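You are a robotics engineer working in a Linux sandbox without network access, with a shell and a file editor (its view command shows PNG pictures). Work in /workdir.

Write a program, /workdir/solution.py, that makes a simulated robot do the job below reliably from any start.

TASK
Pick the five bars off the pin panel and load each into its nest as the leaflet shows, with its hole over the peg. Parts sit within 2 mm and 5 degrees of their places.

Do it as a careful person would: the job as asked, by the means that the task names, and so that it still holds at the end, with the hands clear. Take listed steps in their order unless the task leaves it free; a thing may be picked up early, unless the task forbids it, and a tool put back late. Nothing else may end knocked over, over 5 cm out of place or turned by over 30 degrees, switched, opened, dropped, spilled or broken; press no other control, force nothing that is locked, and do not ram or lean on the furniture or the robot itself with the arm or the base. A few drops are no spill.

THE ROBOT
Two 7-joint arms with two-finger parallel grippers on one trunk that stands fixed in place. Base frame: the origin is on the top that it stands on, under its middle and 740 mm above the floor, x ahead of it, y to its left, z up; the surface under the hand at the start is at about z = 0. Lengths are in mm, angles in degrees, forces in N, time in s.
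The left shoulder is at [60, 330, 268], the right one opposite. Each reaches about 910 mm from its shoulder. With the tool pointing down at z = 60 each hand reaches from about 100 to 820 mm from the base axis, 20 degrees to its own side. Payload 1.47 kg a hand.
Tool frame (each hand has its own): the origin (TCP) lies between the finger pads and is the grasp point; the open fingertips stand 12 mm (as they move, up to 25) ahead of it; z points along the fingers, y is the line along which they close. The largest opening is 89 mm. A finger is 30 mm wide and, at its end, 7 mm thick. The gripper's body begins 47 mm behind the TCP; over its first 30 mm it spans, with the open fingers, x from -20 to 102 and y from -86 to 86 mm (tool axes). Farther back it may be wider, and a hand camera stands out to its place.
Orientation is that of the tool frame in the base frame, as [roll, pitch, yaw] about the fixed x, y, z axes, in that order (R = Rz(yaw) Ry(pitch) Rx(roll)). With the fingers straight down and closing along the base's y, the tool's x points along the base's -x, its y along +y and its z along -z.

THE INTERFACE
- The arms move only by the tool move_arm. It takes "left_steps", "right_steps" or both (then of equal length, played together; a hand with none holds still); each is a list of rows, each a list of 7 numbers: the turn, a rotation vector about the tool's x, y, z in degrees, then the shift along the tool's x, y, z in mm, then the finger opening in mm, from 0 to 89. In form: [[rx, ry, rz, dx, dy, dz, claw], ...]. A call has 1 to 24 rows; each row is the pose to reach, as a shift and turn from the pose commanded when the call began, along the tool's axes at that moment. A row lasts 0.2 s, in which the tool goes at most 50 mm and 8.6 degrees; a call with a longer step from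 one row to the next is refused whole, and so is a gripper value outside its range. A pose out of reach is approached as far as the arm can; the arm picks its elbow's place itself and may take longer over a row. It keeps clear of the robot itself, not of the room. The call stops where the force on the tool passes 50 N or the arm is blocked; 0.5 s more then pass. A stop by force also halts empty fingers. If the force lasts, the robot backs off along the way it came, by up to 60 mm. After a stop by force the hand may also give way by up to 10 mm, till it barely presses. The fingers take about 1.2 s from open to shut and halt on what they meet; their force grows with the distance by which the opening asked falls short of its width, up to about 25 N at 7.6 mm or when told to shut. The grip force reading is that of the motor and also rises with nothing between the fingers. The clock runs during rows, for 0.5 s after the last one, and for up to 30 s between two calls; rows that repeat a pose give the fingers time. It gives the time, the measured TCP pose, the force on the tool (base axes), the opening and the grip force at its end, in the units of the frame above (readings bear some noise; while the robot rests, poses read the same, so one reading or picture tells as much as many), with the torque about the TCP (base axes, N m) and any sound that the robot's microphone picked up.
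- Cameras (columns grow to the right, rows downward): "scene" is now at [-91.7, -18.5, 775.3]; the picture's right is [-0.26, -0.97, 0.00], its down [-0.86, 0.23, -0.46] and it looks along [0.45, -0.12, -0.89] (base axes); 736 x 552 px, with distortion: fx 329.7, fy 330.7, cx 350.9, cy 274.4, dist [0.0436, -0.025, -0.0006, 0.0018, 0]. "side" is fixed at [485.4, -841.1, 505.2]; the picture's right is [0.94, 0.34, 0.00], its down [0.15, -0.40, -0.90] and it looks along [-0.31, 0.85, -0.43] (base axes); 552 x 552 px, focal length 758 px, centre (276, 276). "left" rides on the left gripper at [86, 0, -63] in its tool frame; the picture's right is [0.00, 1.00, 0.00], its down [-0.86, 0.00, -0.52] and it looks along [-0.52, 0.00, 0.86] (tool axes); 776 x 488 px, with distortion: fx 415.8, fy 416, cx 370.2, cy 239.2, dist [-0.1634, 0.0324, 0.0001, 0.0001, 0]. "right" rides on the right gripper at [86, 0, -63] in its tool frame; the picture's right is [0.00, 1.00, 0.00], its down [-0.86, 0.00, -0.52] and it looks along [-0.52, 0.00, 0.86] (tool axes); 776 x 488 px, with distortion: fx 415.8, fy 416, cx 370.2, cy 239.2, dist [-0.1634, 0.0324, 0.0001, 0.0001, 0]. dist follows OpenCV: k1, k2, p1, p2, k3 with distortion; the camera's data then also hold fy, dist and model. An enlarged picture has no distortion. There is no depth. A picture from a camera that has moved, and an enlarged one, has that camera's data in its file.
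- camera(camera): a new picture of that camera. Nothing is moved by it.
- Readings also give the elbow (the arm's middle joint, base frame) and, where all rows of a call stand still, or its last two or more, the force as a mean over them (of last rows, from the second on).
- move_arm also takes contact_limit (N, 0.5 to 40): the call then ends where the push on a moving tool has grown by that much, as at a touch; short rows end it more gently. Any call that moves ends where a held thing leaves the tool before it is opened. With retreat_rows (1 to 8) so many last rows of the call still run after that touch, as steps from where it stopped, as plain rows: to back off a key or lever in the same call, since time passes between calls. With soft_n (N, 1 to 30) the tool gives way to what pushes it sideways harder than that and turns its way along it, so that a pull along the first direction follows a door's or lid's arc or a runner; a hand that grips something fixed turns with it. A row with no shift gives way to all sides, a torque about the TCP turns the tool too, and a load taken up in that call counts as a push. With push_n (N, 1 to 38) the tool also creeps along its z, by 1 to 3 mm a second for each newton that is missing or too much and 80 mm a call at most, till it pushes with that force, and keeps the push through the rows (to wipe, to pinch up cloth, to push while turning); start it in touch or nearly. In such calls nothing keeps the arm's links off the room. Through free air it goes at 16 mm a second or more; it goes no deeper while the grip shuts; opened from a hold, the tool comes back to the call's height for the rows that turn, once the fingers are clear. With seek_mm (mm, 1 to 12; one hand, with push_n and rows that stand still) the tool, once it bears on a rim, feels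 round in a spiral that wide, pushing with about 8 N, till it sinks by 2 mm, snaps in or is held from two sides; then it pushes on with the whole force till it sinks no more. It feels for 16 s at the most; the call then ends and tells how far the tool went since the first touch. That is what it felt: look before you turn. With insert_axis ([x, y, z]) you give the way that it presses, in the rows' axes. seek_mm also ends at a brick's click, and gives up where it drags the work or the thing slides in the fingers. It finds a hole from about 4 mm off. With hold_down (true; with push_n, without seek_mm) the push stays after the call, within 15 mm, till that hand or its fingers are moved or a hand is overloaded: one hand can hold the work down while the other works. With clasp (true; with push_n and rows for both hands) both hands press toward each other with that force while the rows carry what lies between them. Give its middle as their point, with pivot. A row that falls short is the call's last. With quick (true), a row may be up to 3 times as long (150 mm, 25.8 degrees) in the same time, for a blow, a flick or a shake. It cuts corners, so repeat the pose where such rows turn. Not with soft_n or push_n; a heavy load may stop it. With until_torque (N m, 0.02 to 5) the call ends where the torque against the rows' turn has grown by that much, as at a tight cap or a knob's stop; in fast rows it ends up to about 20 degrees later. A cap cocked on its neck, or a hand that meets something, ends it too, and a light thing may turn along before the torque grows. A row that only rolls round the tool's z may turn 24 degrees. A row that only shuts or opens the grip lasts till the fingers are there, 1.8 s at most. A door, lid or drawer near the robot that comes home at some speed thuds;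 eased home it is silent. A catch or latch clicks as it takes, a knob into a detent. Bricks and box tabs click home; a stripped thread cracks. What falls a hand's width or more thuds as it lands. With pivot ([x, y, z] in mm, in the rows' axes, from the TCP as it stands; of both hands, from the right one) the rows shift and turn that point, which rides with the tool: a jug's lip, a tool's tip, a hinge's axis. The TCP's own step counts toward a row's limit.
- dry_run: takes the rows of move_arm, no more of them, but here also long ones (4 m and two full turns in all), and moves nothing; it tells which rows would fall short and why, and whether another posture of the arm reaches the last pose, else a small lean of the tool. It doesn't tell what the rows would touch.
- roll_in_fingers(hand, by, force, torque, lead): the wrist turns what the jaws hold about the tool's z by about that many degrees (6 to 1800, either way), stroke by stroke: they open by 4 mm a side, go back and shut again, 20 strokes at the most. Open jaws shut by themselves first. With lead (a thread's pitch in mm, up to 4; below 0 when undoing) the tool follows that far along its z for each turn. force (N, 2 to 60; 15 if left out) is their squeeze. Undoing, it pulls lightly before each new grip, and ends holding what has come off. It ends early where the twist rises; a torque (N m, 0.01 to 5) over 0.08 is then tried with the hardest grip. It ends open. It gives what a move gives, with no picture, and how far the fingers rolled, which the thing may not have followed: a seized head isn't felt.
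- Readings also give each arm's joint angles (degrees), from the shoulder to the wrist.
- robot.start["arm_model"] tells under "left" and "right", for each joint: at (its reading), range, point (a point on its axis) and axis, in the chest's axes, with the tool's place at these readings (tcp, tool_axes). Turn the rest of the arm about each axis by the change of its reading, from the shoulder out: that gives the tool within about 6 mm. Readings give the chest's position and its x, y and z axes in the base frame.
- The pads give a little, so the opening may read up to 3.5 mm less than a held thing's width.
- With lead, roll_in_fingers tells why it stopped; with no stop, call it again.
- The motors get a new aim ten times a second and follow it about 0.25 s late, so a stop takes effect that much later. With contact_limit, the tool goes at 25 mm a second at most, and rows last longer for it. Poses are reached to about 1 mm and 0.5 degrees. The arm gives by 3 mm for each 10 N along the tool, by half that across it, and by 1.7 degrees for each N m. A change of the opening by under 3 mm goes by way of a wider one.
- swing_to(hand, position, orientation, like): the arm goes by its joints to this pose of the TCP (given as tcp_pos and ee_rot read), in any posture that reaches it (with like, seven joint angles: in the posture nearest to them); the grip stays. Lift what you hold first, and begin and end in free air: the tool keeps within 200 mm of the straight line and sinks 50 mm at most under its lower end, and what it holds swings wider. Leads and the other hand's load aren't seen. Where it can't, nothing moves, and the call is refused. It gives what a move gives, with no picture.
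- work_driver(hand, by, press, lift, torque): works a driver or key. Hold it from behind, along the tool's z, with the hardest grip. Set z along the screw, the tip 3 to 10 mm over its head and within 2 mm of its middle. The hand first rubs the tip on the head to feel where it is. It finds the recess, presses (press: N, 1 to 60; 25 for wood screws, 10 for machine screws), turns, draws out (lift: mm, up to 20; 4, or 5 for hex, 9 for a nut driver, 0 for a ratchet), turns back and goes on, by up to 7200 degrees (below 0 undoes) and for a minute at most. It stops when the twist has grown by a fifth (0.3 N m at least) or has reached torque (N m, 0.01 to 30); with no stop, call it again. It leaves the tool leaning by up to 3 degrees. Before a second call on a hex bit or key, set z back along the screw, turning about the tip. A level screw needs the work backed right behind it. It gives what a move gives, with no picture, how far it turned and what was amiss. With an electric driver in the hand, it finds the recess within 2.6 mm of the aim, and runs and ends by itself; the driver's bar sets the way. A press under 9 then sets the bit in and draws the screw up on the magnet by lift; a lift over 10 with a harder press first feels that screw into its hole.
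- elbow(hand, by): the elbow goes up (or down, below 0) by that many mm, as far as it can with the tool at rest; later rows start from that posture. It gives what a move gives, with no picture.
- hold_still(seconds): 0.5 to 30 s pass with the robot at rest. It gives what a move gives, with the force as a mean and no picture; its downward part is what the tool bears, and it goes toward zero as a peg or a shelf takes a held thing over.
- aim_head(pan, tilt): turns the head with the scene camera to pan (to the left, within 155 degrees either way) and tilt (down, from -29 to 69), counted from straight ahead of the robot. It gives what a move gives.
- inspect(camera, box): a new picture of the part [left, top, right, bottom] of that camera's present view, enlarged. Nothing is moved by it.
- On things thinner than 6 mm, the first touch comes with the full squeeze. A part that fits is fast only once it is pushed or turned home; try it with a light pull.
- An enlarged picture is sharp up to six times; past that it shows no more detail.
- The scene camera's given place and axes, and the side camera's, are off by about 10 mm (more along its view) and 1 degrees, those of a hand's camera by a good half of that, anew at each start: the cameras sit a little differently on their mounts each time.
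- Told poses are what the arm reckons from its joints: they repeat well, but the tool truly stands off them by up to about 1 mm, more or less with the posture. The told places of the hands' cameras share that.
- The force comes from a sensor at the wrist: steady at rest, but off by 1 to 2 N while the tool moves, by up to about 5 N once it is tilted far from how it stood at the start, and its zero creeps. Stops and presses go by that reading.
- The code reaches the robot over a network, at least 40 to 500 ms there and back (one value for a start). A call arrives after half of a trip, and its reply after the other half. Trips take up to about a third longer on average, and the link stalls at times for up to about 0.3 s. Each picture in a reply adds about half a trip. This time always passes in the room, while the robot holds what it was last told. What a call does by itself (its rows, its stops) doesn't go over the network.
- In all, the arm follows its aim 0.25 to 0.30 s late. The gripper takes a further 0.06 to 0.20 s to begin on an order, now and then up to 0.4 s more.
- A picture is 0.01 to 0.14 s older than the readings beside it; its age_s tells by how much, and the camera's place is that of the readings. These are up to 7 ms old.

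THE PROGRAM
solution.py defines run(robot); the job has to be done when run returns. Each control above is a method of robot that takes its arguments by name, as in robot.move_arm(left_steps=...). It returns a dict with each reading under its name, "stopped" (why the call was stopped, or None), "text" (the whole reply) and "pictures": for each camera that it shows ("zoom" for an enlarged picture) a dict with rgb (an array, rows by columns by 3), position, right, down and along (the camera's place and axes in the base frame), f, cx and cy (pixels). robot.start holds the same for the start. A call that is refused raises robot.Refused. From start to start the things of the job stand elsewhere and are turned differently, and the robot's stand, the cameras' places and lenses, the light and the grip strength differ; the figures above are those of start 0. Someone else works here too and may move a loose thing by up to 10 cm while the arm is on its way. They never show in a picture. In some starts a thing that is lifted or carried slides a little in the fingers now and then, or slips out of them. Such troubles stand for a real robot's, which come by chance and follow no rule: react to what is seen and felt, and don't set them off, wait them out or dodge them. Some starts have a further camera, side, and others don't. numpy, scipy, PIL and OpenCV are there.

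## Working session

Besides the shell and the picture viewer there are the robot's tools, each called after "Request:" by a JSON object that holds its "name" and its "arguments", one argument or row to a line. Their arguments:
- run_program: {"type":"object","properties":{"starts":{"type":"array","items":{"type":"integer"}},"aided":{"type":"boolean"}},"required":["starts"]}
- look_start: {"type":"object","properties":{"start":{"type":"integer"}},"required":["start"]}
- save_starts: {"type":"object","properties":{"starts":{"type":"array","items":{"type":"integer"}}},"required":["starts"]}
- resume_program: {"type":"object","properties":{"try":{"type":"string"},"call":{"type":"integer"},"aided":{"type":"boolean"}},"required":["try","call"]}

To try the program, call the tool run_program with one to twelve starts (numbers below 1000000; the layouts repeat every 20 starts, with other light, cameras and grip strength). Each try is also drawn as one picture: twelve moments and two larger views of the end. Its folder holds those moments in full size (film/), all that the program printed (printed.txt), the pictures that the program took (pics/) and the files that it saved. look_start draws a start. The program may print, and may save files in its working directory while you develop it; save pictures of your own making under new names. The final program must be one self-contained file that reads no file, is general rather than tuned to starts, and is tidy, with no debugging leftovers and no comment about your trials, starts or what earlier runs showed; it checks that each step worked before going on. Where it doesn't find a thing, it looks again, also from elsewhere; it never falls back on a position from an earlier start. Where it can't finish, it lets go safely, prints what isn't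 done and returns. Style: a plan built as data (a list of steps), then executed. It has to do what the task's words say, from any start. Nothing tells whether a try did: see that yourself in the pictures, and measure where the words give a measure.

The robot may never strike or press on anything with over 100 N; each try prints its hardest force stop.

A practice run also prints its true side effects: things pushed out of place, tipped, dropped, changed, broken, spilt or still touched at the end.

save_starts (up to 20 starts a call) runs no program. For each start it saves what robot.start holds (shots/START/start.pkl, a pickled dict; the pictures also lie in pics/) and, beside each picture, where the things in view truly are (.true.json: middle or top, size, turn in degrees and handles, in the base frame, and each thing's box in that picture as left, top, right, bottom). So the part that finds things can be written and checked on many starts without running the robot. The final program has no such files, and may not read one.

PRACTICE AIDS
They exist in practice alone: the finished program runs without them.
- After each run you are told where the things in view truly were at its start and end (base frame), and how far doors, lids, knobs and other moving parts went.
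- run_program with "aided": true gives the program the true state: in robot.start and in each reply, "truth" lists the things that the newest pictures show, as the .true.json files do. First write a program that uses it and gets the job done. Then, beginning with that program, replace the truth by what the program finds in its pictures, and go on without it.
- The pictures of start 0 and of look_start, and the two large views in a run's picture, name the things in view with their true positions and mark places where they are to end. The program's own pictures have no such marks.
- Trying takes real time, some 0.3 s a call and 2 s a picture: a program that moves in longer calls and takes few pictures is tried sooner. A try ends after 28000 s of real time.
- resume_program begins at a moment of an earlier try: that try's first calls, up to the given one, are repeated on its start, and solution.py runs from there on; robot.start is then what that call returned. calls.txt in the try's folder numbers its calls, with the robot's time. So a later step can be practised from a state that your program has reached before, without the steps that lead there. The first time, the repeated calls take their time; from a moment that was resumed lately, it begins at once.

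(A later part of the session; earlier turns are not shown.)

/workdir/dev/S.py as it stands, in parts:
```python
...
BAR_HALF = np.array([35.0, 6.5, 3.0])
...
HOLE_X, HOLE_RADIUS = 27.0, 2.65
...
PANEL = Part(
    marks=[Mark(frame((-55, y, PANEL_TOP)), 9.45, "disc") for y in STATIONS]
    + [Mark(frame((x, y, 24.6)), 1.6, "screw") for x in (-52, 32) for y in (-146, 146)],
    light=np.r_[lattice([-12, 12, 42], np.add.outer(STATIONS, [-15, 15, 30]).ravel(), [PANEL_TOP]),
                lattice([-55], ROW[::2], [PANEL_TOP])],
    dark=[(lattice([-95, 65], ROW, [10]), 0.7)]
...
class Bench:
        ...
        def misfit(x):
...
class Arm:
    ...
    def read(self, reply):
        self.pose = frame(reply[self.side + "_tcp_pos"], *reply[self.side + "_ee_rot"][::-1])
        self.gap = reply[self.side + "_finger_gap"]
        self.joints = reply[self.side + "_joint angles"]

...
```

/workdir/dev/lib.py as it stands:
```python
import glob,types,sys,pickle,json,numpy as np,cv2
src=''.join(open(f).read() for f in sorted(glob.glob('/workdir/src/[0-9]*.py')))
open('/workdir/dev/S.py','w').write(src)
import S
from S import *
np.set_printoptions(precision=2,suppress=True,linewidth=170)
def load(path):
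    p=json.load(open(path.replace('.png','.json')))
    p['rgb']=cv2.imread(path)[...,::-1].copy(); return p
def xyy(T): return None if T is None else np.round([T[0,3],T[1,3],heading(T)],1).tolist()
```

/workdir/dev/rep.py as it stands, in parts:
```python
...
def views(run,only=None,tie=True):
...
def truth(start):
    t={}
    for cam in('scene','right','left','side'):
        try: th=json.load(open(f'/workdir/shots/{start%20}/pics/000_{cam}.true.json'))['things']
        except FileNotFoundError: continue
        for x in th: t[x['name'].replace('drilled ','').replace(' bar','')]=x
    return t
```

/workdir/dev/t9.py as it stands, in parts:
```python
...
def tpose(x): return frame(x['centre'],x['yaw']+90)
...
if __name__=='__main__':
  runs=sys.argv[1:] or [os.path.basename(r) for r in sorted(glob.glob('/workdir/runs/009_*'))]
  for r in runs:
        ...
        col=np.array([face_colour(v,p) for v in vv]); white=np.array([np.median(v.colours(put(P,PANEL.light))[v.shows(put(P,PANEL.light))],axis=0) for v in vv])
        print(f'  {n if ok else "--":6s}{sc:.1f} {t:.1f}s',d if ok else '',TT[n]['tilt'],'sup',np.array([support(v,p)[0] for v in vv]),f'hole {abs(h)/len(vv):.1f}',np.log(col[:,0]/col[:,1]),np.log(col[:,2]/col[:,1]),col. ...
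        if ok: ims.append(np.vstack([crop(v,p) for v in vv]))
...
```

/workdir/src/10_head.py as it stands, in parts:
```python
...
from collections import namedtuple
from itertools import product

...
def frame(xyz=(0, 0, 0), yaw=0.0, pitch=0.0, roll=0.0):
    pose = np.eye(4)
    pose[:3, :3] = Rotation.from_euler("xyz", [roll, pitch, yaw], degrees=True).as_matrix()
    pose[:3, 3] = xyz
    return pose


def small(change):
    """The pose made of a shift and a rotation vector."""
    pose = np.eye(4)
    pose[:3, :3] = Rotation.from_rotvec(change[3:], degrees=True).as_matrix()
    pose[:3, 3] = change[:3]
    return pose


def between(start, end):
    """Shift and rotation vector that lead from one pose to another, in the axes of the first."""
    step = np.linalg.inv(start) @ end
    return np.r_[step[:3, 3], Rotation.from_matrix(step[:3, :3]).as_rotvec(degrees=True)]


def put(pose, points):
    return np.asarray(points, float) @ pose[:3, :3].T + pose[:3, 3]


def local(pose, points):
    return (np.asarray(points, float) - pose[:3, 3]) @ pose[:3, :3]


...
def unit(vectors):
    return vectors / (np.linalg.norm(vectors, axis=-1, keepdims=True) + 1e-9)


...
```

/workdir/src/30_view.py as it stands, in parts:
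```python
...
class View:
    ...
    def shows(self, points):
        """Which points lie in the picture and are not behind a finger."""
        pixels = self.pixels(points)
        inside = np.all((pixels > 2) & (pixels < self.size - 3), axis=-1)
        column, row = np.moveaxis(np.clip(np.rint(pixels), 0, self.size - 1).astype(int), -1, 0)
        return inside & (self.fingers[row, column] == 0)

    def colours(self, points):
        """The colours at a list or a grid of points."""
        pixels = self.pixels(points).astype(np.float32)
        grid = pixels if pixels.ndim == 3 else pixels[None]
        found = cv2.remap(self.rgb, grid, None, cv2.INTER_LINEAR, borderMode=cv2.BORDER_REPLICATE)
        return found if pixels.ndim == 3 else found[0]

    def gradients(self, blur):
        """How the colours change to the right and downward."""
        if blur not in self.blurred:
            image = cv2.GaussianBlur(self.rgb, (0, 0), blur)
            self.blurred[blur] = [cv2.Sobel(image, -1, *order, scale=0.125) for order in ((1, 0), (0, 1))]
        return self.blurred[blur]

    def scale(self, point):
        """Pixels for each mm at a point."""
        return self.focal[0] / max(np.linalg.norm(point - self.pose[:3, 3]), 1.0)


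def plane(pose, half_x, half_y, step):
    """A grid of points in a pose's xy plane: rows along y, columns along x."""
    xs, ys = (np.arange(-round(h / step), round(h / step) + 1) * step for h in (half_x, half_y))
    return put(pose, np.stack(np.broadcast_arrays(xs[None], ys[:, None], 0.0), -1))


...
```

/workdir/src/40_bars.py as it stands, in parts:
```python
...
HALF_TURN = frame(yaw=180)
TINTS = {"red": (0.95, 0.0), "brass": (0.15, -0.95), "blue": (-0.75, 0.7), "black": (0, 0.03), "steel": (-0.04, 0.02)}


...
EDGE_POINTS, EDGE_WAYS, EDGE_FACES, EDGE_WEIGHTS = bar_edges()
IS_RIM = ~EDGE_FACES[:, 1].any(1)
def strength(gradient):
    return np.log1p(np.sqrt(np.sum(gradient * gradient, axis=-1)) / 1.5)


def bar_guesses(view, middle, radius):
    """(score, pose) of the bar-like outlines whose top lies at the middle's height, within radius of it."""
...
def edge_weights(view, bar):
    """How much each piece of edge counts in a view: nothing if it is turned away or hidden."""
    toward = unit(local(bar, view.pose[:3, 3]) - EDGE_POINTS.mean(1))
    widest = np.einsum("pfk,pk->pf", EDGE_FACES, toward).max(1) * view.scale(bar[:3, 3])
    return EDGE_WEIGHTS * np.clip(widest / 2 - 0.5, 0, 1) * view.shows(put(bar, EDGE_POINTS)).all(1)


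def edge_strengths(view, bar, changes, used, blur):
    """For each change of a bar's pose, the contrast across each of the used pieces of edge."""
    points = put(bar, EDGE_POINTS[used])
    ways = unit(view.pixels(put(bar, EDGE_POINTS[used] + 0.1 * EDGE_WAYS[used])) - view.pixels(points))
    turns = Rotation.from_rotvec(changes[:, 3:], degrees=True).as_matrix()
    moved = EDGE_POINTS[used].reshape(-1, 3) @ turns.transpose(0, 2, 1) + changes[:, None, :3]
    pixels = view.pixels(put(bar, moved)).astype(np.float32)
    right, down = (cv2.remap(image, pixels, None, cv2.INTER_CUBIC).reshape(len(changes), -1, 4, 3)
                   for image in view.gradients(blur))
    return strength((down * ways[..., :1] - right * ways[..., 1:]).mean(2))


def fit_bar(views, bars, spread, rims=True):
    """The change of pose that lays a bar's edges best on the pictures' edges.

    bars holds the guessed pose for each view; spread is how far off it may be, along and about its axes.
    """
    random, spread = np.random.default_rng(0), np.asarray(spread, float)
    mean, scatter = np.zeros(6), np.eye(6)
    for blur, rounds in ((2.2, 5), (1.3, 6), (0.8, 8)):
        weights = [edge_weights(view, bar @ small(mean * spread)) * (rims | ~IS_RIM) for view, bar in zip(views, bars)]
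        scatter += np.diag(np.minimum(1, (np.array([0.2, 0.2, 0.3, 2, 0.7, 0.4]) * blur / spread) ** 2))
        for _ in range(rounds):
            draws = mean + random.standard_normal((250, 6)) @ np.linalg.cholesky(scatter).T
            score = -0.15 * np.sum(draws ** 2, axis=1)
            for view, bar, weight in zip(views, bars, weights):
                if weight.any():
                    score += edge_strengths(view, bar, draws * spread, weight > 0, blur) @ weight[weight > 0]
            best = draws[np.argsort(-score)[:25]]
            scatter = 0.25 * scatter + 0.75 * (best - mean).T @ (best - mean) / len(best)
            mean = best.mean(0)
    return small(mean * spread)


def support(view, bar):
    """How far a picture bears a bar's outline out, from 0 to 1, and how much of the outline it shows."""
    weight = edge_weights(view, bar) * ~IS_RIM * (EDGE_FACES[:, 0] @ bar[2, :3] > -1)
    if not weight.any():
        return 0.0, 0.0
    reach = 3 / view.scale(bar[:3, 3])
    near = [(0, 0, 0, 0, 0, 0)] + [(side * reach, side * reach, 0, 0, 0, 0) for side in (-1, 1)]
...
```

View /workdir/dev/a.png

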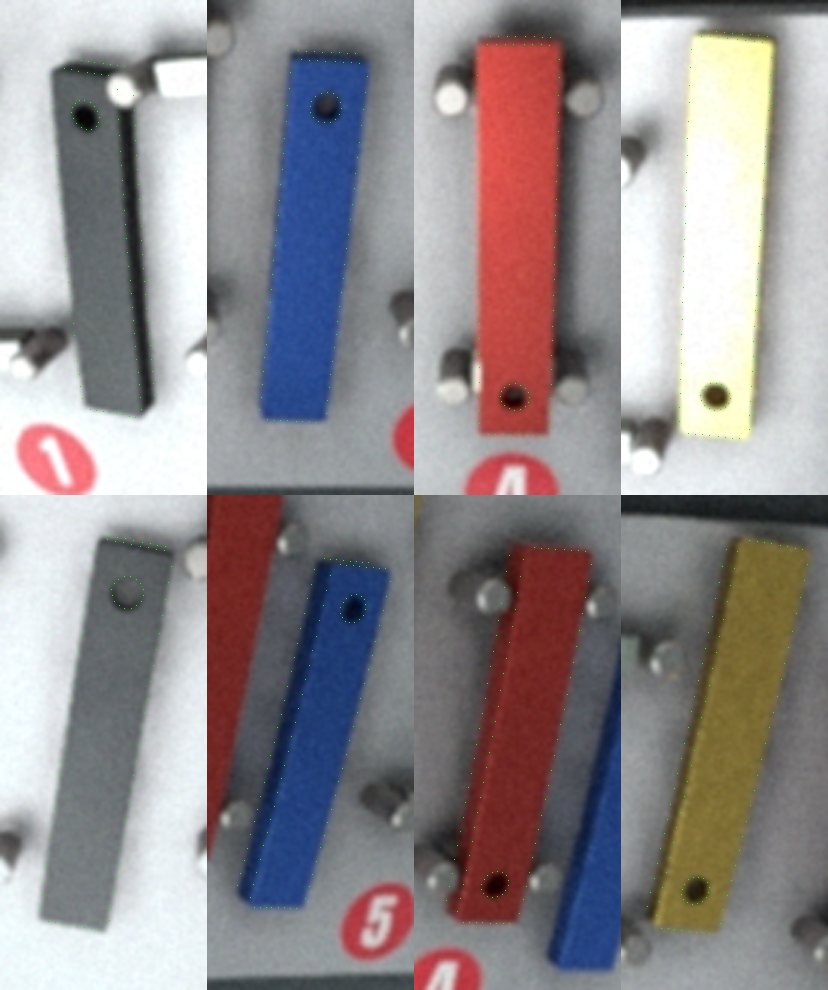

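```bash
cd /workdir && python - <<'E'
s=open('src/40_bars.py').read()
a=s.index("def edge_strengths")
s=s[:a]+'''def edge_strengths(view, bar, changes, used, blur):
    """For each change of a bar's pose, the contrast across the used pieces of edge, blurred by so many mm."""
    points = put(bar, EDGE_POINTS[used])
    ways = unit(view.pixels(put(bar, EDGE_POINTS[used] + 0.1 * EDGE_WAYS[used])) - view.pixels(points))
    turns = Rotation.from_rotvec(changes[:, 3:], degrees=True).as_matrix()
    moved = EDGE_POINTS[used].reshape(-1, 3) @ turns.transpose(0, 2, 1) + changes[:, None, :3]
    pixels = view.pixels(put(bar, moved)).astype(np.float32)
    right, down = (cv2.remap(image, pixels, None, cv2.INTER_CUBIC).reshape(len(changes), -1, 4, 3)
                   for image in view.gradients(blur * view.scale(bar[:3, 3])))
    return strength((down * ways[..., :1] - right * ways[..., 1:]).mean(2))


def edge_scores(views, bar, changes, blur, rims=True):
    scores = np.zeros(len(changes))
    for view in views:
        weight = edge_weights(view, bar) * (rims | ~IS_RIM)
        if weight.any():
            scores += edge_strengths(view, bar, changes, weight > 0, blur) @ weight[weight > 0]
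    return scores


def fit_bar(views, guess, spread, rims=True):
    """The pose that lays a bar's edges best on the pictures'. spread: how far off the guess may be."""
    random, spread = np.random.default_rng(0), np.asarray(spread, float)
    bar = guess
    scatter = np.diag(spread ** 2)
    for blur, rounds in ((1.2, 5), (0.7, 6), (0.35, 8)):
        so_far, mean = between(guess, bar), np.zeros(6)
        scatter += np.diag(np.minimum(spread, blur * np.array([0.4, 0.4, 0.6, 3, 1.3, 0.8])) ** 2)
        for _ in range(rounds):
            draws = mean + random.standard_normal((250, 6)) @ np.linalg.cholesky(scatter).T
            scores = edge_scores(views, bar, draws, blur, rims) - 0.2 * np.sum(((so_far + draws) / spread) ** 2, axis=1)
            best = draws[np.argsort(-scores)[:25]]
            scatter = 0.25 * scatter + 0.75 * (best - mean).T @ (best - mean) / len(best)
            mean = best.mean(0)
        bar = bar @ small(mean)
    return bar


def best_of(views, bars, changes, blur):
    """Of all these changes to each of these poses, the outcome whose edges show best."""
    scores = np.array([edge_scores(views, bar, changes, blur) for bar in bars])
    which, change = np.unravel_index(scores.argmax(), scores.shape)
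    return bars[which] @ small(changes[change])


def settle_bar(views, guess, spread):
    """Fit a guess that may be shifted along its length, and may have the hole at either end."""
    bar = fit_bar(views, guess, spread, rims=False)
    slides = np.outer(np.arange(-20, 20.1, 0.5), np.eye(6)[0])
    return fit_bar(views, best_of(views, [bar, bar @ HALF_TURN], slides, 0.7), np.minimum(spread, (1.5, 1, 1.5, 2, 2, 1)))


def support(views, bar):
    """The share of a bar's upper outline, as far as it is in view, at which the pictures have an edge."""
    sharp, shown = 0.0, 0.0
    for view in views:
        weight = edge_weights(view, bar) * ~IS_RIM * (EDGE_FACES[:, 0] @ local(bar, view.pose[:3, 3]) > 0)
        if weight.any():
            beside = np.outer([0, -1.5, 1.5], [1, 1, 0, 0, 0, 0])
            on, *off = edge_strengths(view, bar, beside, weight > 0, 0.5)
            sharp += np.clip((on - np.mean(off, axis=0)) / 0.5, 0, 1) @ weight[weight > 0]
            shown += weight.sum()
    return sharp / max(shown, 6)


def hole_evidence(views, bar):
    """How much more the colours vary at the hole's place than at the same place at the other end."""
    ratios = []
    for view in views:
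        up = np.sign(local(bar, view.pose[:3, 3])[2]) * BAR_HALF[2]
        grids = [plane(bar @ frame((x, 0, up)), 4, 4, 0.5) for x in (HOLE_X, -HOLE_X)]
        patches = [cv2.GaussianBlur(view.colours(grid), (0, 0), 1.2)[view.shows(grid)] for grid in grids]
        if min(map(len, patches)) > 150:
            hole, plain = (patch.var(0).sum() + 2 for patch in patches)
            ratios.append(0.5 * np.log(hole / plain))
    return np.mean(ratios) if ratios else 0.0


def is_bar(views, bar):
    return support(views, bar) > 0.72 and hole_evidence(views, bar) > 0.6


def colour_misfits(views, strip, white):
    """How unlike each of the bars' colours a strip of points looks. Glare pales, so the fullest view counts."""
    seen = np.array([np.median(view.colours(strip)[view.shows(strip)], axis=0) + 1
                     for view in views if view.shows(strip).mean() > 0.3]) / white
    tints = np.log(seen[:, [0, 2]] / seen[:, [1]])
    looks = np.r_[tints[np.linalg.norm(tints, axis=1).argmax()], 0.5 * np.log(seen.mean(1).min())]
    return {colour: np.linalg.norm(looks - (*tint, 0.5 * np.log(shade))) for colour, (*tint, shade) in LOOKS.items()}


def match_colours(misfits, colours):
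    """Which of the seen things each of these colours is, for those that fit any."""
    table = np.array([[misfit[colour] for misfit in misfits] for colour in colours]).reshape(len(colours), -1)
    return {colours[i]: j for i, j in zip(*linear_sum_assignment(np.minimum(table, 0.6) ** 2)) if table[i, j] < 0.55}


'''
s=s.replace('''TINTS = {"red": (0.95, 0.0), "brass": (0.15, -0.95), "blue": (-0.75, 0.7), "black": (0, 0.03), "steel": (-0.04, 0.02)}
''','''# Against the panel's grey: the logarithms of red and of blue over green, and the share of its brightness.
LOOKS = {"red": (1.05, -0.08, 0.45), "brass": (0.15, -0.65, 0.8), "blue": (-0.58, 0.65, 0.45),
         "black": (-0.03, 0.03, 0.33), "steel": (-0.04, 0.0, 1.0)}
''')
open('src/40_bars.py','w').write(s)

s=open('src/30_view.py').read()
s=s.replace('''        """How the colours change to the right and downward."""
        if blur not in self.blurred:
            image = cv2.GaussianBlur(self.rgb, (0, 0), blur)
            self.blurred[blur] = [cv2.Sobel(image, -1, *order, scale=0.125) for order in ((1, 0), (0, 1))]
        return self.blurred[blur]
''','''        """How the colours change to the right and downward, across a blur of about so many pixels."""
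        blur = max(0.8, round(blur * 2.5) / 2.5)
        if blur not in self.blurred:
            image = cv2.GaussianBlur(self.rgb, (0, 0), blur) * float(np.hypot(blur, 0.7) / 1.2)
            self.blurred[blur] = [cv2.Sobel(image, -1, *order, scale=0.125) for order in ((1, 0), (0, 1))]
        return self.blurred[blur]

    def from_tool(self, mount):
        """The same picture with the tool's frame as its world."""
        view = copy(self)
        view.pose = mount
        return view
''')
open('src/30_view.py','w').write(s)
s=open('src/10_head.py').read()
s=s.replace("from itertools","from copy import copy\nfrom itertools")
open('src/10_head.py','w').write(s)
E
cat > dev/t10.py <<'E'
from rep import *
from t9 import tpose,crop
import glob,os,time
runs=sys.argv[1:] or [os.path.basename(r) for r in sorted(glob.glob('/workdir/runs/009_*'))]
for r in runs:
    b,vs,log=views(r); s=int(r.split('start')[1]); TT=truth(s); T={n:tpose(x) for n,x in TT.items() if n!='leaflet'}
    P=b.parts['panel']
    vv=[v for v in vs.values() if v.kind=='camera' and v.pose[2,3]<330 and v.shows(P[:3,3][None]+[0,0,30])[0]]
    allv=[v for v in vs.values() if v.kind=='camera']
    g=sorted([g for v in vv for g in bar_guesses(v,put(P,(0,0,34)),170)],key=lambda g:-g[0])
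    done=[]; print(r); L=put(P,PANEL.light)
    white=np.median(np.concatenate([v.colours(L)[v.shows(L)] for v in vv]),axis=0)
    for sc,p in g:
        if any(np.all(np.abs(local(q,p[:3,3])[:2])<(40,9)) for q in done): continue
        if len(done)>=7: break
        p=settle_bar(vv,p,(4,2,3,1,6,3)); done.append(p)
        n=min(T,key=lambda n:np.linalg.norm((T[n]-p)[:2,3])); d=between(T[n],p); ok=np.hypot(*d[:2])<6
        m=colour_misfits(allv,plane(p@frame((0,0,3)),21,2,1.),white); m=sorted(m.items(),key=lambda x:x[1])[:2]
        print(f'  {n if ok else "--":6s}{sc:.1f}',d if ok else '',TT[n]['tilt'],f'sup {support(vv,p):.2f} hole {hole_evidence(vv,p):.1f}',*[f'{a} {x:.2f}' for a,x in m])
E
cd dev && python t10.py
```

```text
009_start1
  steel 7.4 [ 0.44  0.42 -0.26 -0.41  0.53 -0.2 ] 0 sup 1.00 hole 2.6 steel 0.10 black 0.65
  brass 7.1 [-0.08  0.33 -0.16 -0.67  0.12 -0.43] 0 sup 1.00 hole 2.8 brass 0.15 steel 0.73
  blue  6.5 [-0.24 -0.62  0.06 -0.51 -0.24  0.21] 0 sup 1.00 hole 2.5 blue 0.07 black 0.80
  red   6.4 [ 0.33  0.02 -0.3   0.86  0.09  0.12] 0 sup 0.98 hole 2.0 red 0.08 brass 1.06
  black 6.2 [ 0.23 -0.18  0.42  1.1   0.51  0.12] 0 sup 0.87 hole 1.9 black 0.07 steel 0.49
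  --    5.0  0 sup 0.53 hole 0.9 blue 0.07 black 0.79
  --    4.6  0 sup 0.48 hole 0.3 steel 0.03 black 0.54
009_start11
  red   7.4 [ 0.11 -0.16 -0.21  0.83  0.16 -0.42] 0 sup 0.97 hole 2.8 red 0.04 brass 1.13
  steel 7.3 [ 0.27 -0.02 -0.37 -0.25  0.4  -0.21] 0 sup 1.00 hole 2.7 steel 0.02 black 0.57
  black 7.2 [-0.26 -0.97  0.54  1.51 -0.22 -0.38] 0 sup 0.67 hole 2.0 black 0.02 steel 0.55
  blue  6.9 [-0.27  0.18 -0.02 -1.09 -0.54  0.27] 0 sup 1.00 hole 2.7 blue 0.02 black 0.85
  brass 6.7 [ 0.17  0.41 -0.41  0.33  0.24  0.02] 0 sup 0.99 hole 3.0 brass 0.09 steel 0.77
  --    4.9  0 sup 0.37 hole 1.0 steel 0.08 black 0.48
  --    4.6  0 sup 0.51 hole -0.9 steel 0.04 black 0.54
009_start12
  brass 8.4 [ 0.83 -0.25 -0.49 -1.11 -0.44 -0.14] 0 sup 0.99 hole 3.1 brass 0.09 steel 0.77
  red   7.5 [ 0.92 -0.12 -0.4   0.96  0.2  -0.08] 0 sup 1.00 hole 2.6 red 0.07 black 1.13
  steel 7.5 [ 0.44  0.16 -0.91  0.36 -0.16 -0.3 ] 0 sup 1.00 hole 2.9 steel 0.02 black 0.54
  black 7.4 [-0.25  0.23 -0.51  0.18  0.56  0.06] 0 sup 0.96 hole 2.3 black 0.04 steel 0.57
  blue  6.3 [-1.08  0.12 -0.48 -1.22 -0.34  0.08] 0 sup 1.00 hole 2.3 blue 0.10 black 0.87
  --    4.8  0 sup 0.36 hole 1.0 steel 0.06 black 0.50
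  --    4.6  0 sup 0.33 hole 1.0 steel 0.16 black 0.40
009_start14
  steel 8.4 [ 0.02  0.01 -0.13 -0.09  0.42 -0.3 ] 0 sup 1.00 hole 2.8 steel 0.06 black 0.60
  red   7.0 [ 0.56 -0.48 -0.05  0.66  0.47 -0.23] 0 sup 1.00 hole 2.8 red 0.03 brass 1.11
  black 6.9 [ 0.39  0.01 -0.14 -0.1   0.56  0.31] 0 sup 0.98 hole 2.2 black 0.04 steel 0.53
  blue  6.7 [-0.75  0.41 -0.29  0.03 -0.3   0.36] 0 sup 1.00 hole 2.3 blue 0.03 black 0.85
  brass 6.2 [-0.11 -0.39 -0.15  0.03  0.41 -0.18] 0 sup 1.00 hole 3.0 brass 0.09 steel 0.77
  --    4.6  0 sup 0.65 hole 0.9 steel 0.08 black 0.48
  --    4.3  0 sup 0.33 hole 0.5 steel 0.03 black 0.54
009_start15
  steel 7.7 [ 0.06  0.11 -0.39  0.1   0.89 -0.42] 0 sup 1.00 hole 2.9 steel 0.04 black 0.52
  black 6.9 [ 0.45  0.02 -0.49 -0.36  0.05 -0.15] 0 sup 0.95 hole 2.2 black 0.03 steel 0.57
  brass 6.9 [-0.11 -0.13 -0.08 -1.    0.28 -0.07] 0 sup 1.00 hole 2.6 brass 0.11 steel 0.79
  red   6.8 [-0.42 -0.49  0.46  1.19 -8.58  0.06] 9 sup 0.98 hole 2.3 red 0.07 black 1.14
  blue  6.6 [-0.22  0.15 -0.08 -0.79 -0.39  0.13] 0 sup 1.00 hole 2.4 blue 0.03 black 0.84
  --    4.8  0 sup 0.52 hole 2.5 steel 0.04 black 0.55
  --    4.3  0 sup 0.36 hole 0.7 steel 0.05 black 0.59
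009_start16
  steel 7.9 [-0.05  0.35 -0.3  -0.07  0.63 -0.31] 0 sup 1.00 hole 2.8 steel 0.07 black 0.62
  brass 6.8 [-0.06 -0.55 -0.22 -0.25  0.14 -0.07] 0 sup 1.00 hole 2.7 brass 0.13 steel 0.73
  black 6.6 [ 0.68  0.4  -0.23  1.85  2.13  1.62] 0 sup 0.90 hole 2.8 black 0.05 steel 0.51
  red   6.4 [ 0.02  0.54 -0.27  0.94  0.2  -0.44] 0 sup 1.00 hole 2.4 red 0.02 black 1.11
  blue  6.1 [ 0.12 -0.52  0.03 -0.75 -0.41  0.25] 0 sup 1.00 hole 2.6 blue 0.07 black 0.82
  --    4.9  0 sup 0.53 hole 0.8 blue 0.15 black 0.82
  --    4.3  0 sup 0.65 hole 0.7 black 0.19 steel 0.75
009_start17
  steel 7.8 [ 0.85  0.05 -0.75 -0.2   0.08 -0.34] 0 sup 1.00 hole 3.0 steel 0.02 black 0.56
  red   7.5 [ 0.73  0.49 -0.12  1.11  0.26  0.06] 0 sup 1.00 hole 2.7 red 0.10 brass 1.18
  brass 7.2 [ 0.58  0.35 -0.49  0.43  0.07  0.39] 0 sup 1.00 hole 2.8 brass 0.13 steel 0.81
  black 7.0 [-0.42 -0.63 -0.25 -0.17  0.69  0.47] 0 sup 0.98 hole 2.3 black 0.01 steel 0.56
  blue  6.4 [-0.75 -0.5  -0.1  -1.55 -0.19  0.13] 0 sup 1.00 hole 2.3 blue 0.05 black 0.86
  --    4.9  0 sup 0.33 hole 0.8 steel 0.05 black 0.53
  --    4.7  0 sup 0.40 hole 1.9 steel 0.08 black 0.49
009_start18
  black 7.3 [ 0.67  0.03 -0.04  0.46  0.56  0.06] 0 sup 0.89 hole 2.1 black 0.07 steel 0.49
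  steel 6.7 [ 0.15  0.3  -0.59 -1.12  0.62 -0.02] 0 sup 0.93 hole 3.3 steel 0.04 black 0.57
  blue  6.2 [ 0.55 -0.24 -0.08 -1.44 -0.32 -0.05] 0 sup 1.00 hole 2.2 blue 0.07 black 0.87
  --    5.9  0 sup 0.50 hole 2.4 steel 0.13 black 0.44
  red   5.8 [ 0.08  0.51 -0.66  1.75  0.55  0.16] 0 sup 0.97 hole 2.0 red 0.13 black 1.13
  brass 5.8 [ 0.17 -0.17 -0.4   0.89 -0.1  -0.2 ] 0 sup 1.00 hole 2.3 brass 0.22 black 0.80
  --    5.4  0 sup 0.49 hole 0.6 steel 0.07 black 0.51
009_start2
  black 7.7 [ 0.72 -0.62  0.74  1.21  0.1   0.02] 0 sup 0.96 hole 2.8 black 0.16 steel 0.39
  steel 7.4 [-0.66  0.13 -0.23 -0.36 -0.1  -0.23] 0 sup 0.98 hole 3.5 steel 0.04 black 0.58
  red   6.7 [-0.26 -0.19 -0.25  2.05  0.12 -0.09] 0 sup 0.99 hole 2.3 red 0.05 black 1.11
  blue  6.6 [ 0.32  0.18  0.25 -1.96 -0.41 -0.18] 0 sup 1.00 hole 2.8 blue 0.05 black 0.83
  brass 6.1 [-0.47  0.13  0.11  0.65  9.07  0.01] 9 sup 1.00 hole 3.5 brass 0.12 steel 0.78
  --    5.5  0 sup 0.26 hole 1.5 steel 0.14 brass 0.68
  --    5.3  0 sup 0.45 hole 2.8 steel 0.16 brass 0.69
009_start3
  steel 8.1 [ 0.74 -0.11 -0.35 -0.23  0.08 -0.62] 0 sup 1.00 hole 2.6 steel 0.05 black 0.61
  red   6.8 [ 0.74 -0.12 -0.24  0.87  0.11 -0.39] 0 sup 0.96 hole 2.8 red 0.06 brass 1.08
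  black 6.6 [ 0.02  0.57 -0.06  1.96  1.94  1.32] 0 sup 0.92 hole 3.1 black 0.03 steel 0.52
  blue  6.3 [-0.83 -0.28 -0.26 -0.93 -0.62  0.59] 0 sup 0.99 hole 2.3 blue 0.06 black 0.81
  brass 6.1 [ 0.76 -0.21 -0.3   0.36 -0.04  0.26] 0 sup 1.00 hole 2.6 brass 0.14 steel 0.74
  --    5.0  0 sup 0.54 hole -0.7 blue 0.34 black 0.59
  --    4.8  0 sup 0.50 hole 1.6 steel 0.18 black 0.38
009_start6
  red   7.6 [ 0.24 -0.37 -0.09  1.16  0.26 -0.31] 0 sup 1.00 hole 2.9 red 0.03 brass 1.12
  steel 7.3 [-0.1   0.15 -0.26 -0.04  0.28 -0.26] 0 sup 1.00 hole 2.6 steel 0.04 black 0.56
  black 7.2 [-0.07 -0.06 -0.69  0.24  9.23 -0.43] 9 sup 0.97 hole 2.3 black 0.08 steel 0.62
  blue  6.7 [-0.07 -0.05 -0.1  -1.45 -0.19 -0.05] 0 sup 1.00 hole 2.4 blue 0.04 black 0.87
  brass 5.9 [ 0.1   0.6  -0.43 -0.07  0.27 -0.17] 0 sup 1.00 hole 2.8 brass 0.11 steel 0.75
  --    5.2  9 sup 0.39 hole 0.3 steel 0.04 black 0.53
  --    4.9  0 sup 0.57 hole 0.9 steel 0.02 black 0.54
009_start9
  brass 7.6 [-0.49  0.28 -0.16  0.33 -0.   -0.4 ] 0 sup 0.98 hole 3.1 brass 0.14 steel 0.80
  black 7.4 [ 0.97 -0.24 -0.03 -0.06  0.62  0.21] 0 sup 0.98 hole 2.4 black 0.06 steel 0.61
  red   7.3 [-0.13  0.07 -0.01  1.1   0.35 -0.14] 0 sup 1.00 hole 2.7 red 0.07 black 1.16
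  steel 7.0 [-0.46  0.18 -0.23  0.08  0.41 -0.43] 0 sup 1.00 hole 2.7 steel 0.04 black 0.53
  blue  6.8 [-0.13 -0.08 -0.09 -1.24 -0.29 -0.03] 0 sup 1.00 hole 2.5 blue 0.03 black 0.87
  --    5.1  0 sup 0.45 hole 1.9 steel 0.08 black 0.49
  --    4.8  0 sup 0.37 hole 0.7 steel 0.09 black 0.47
```

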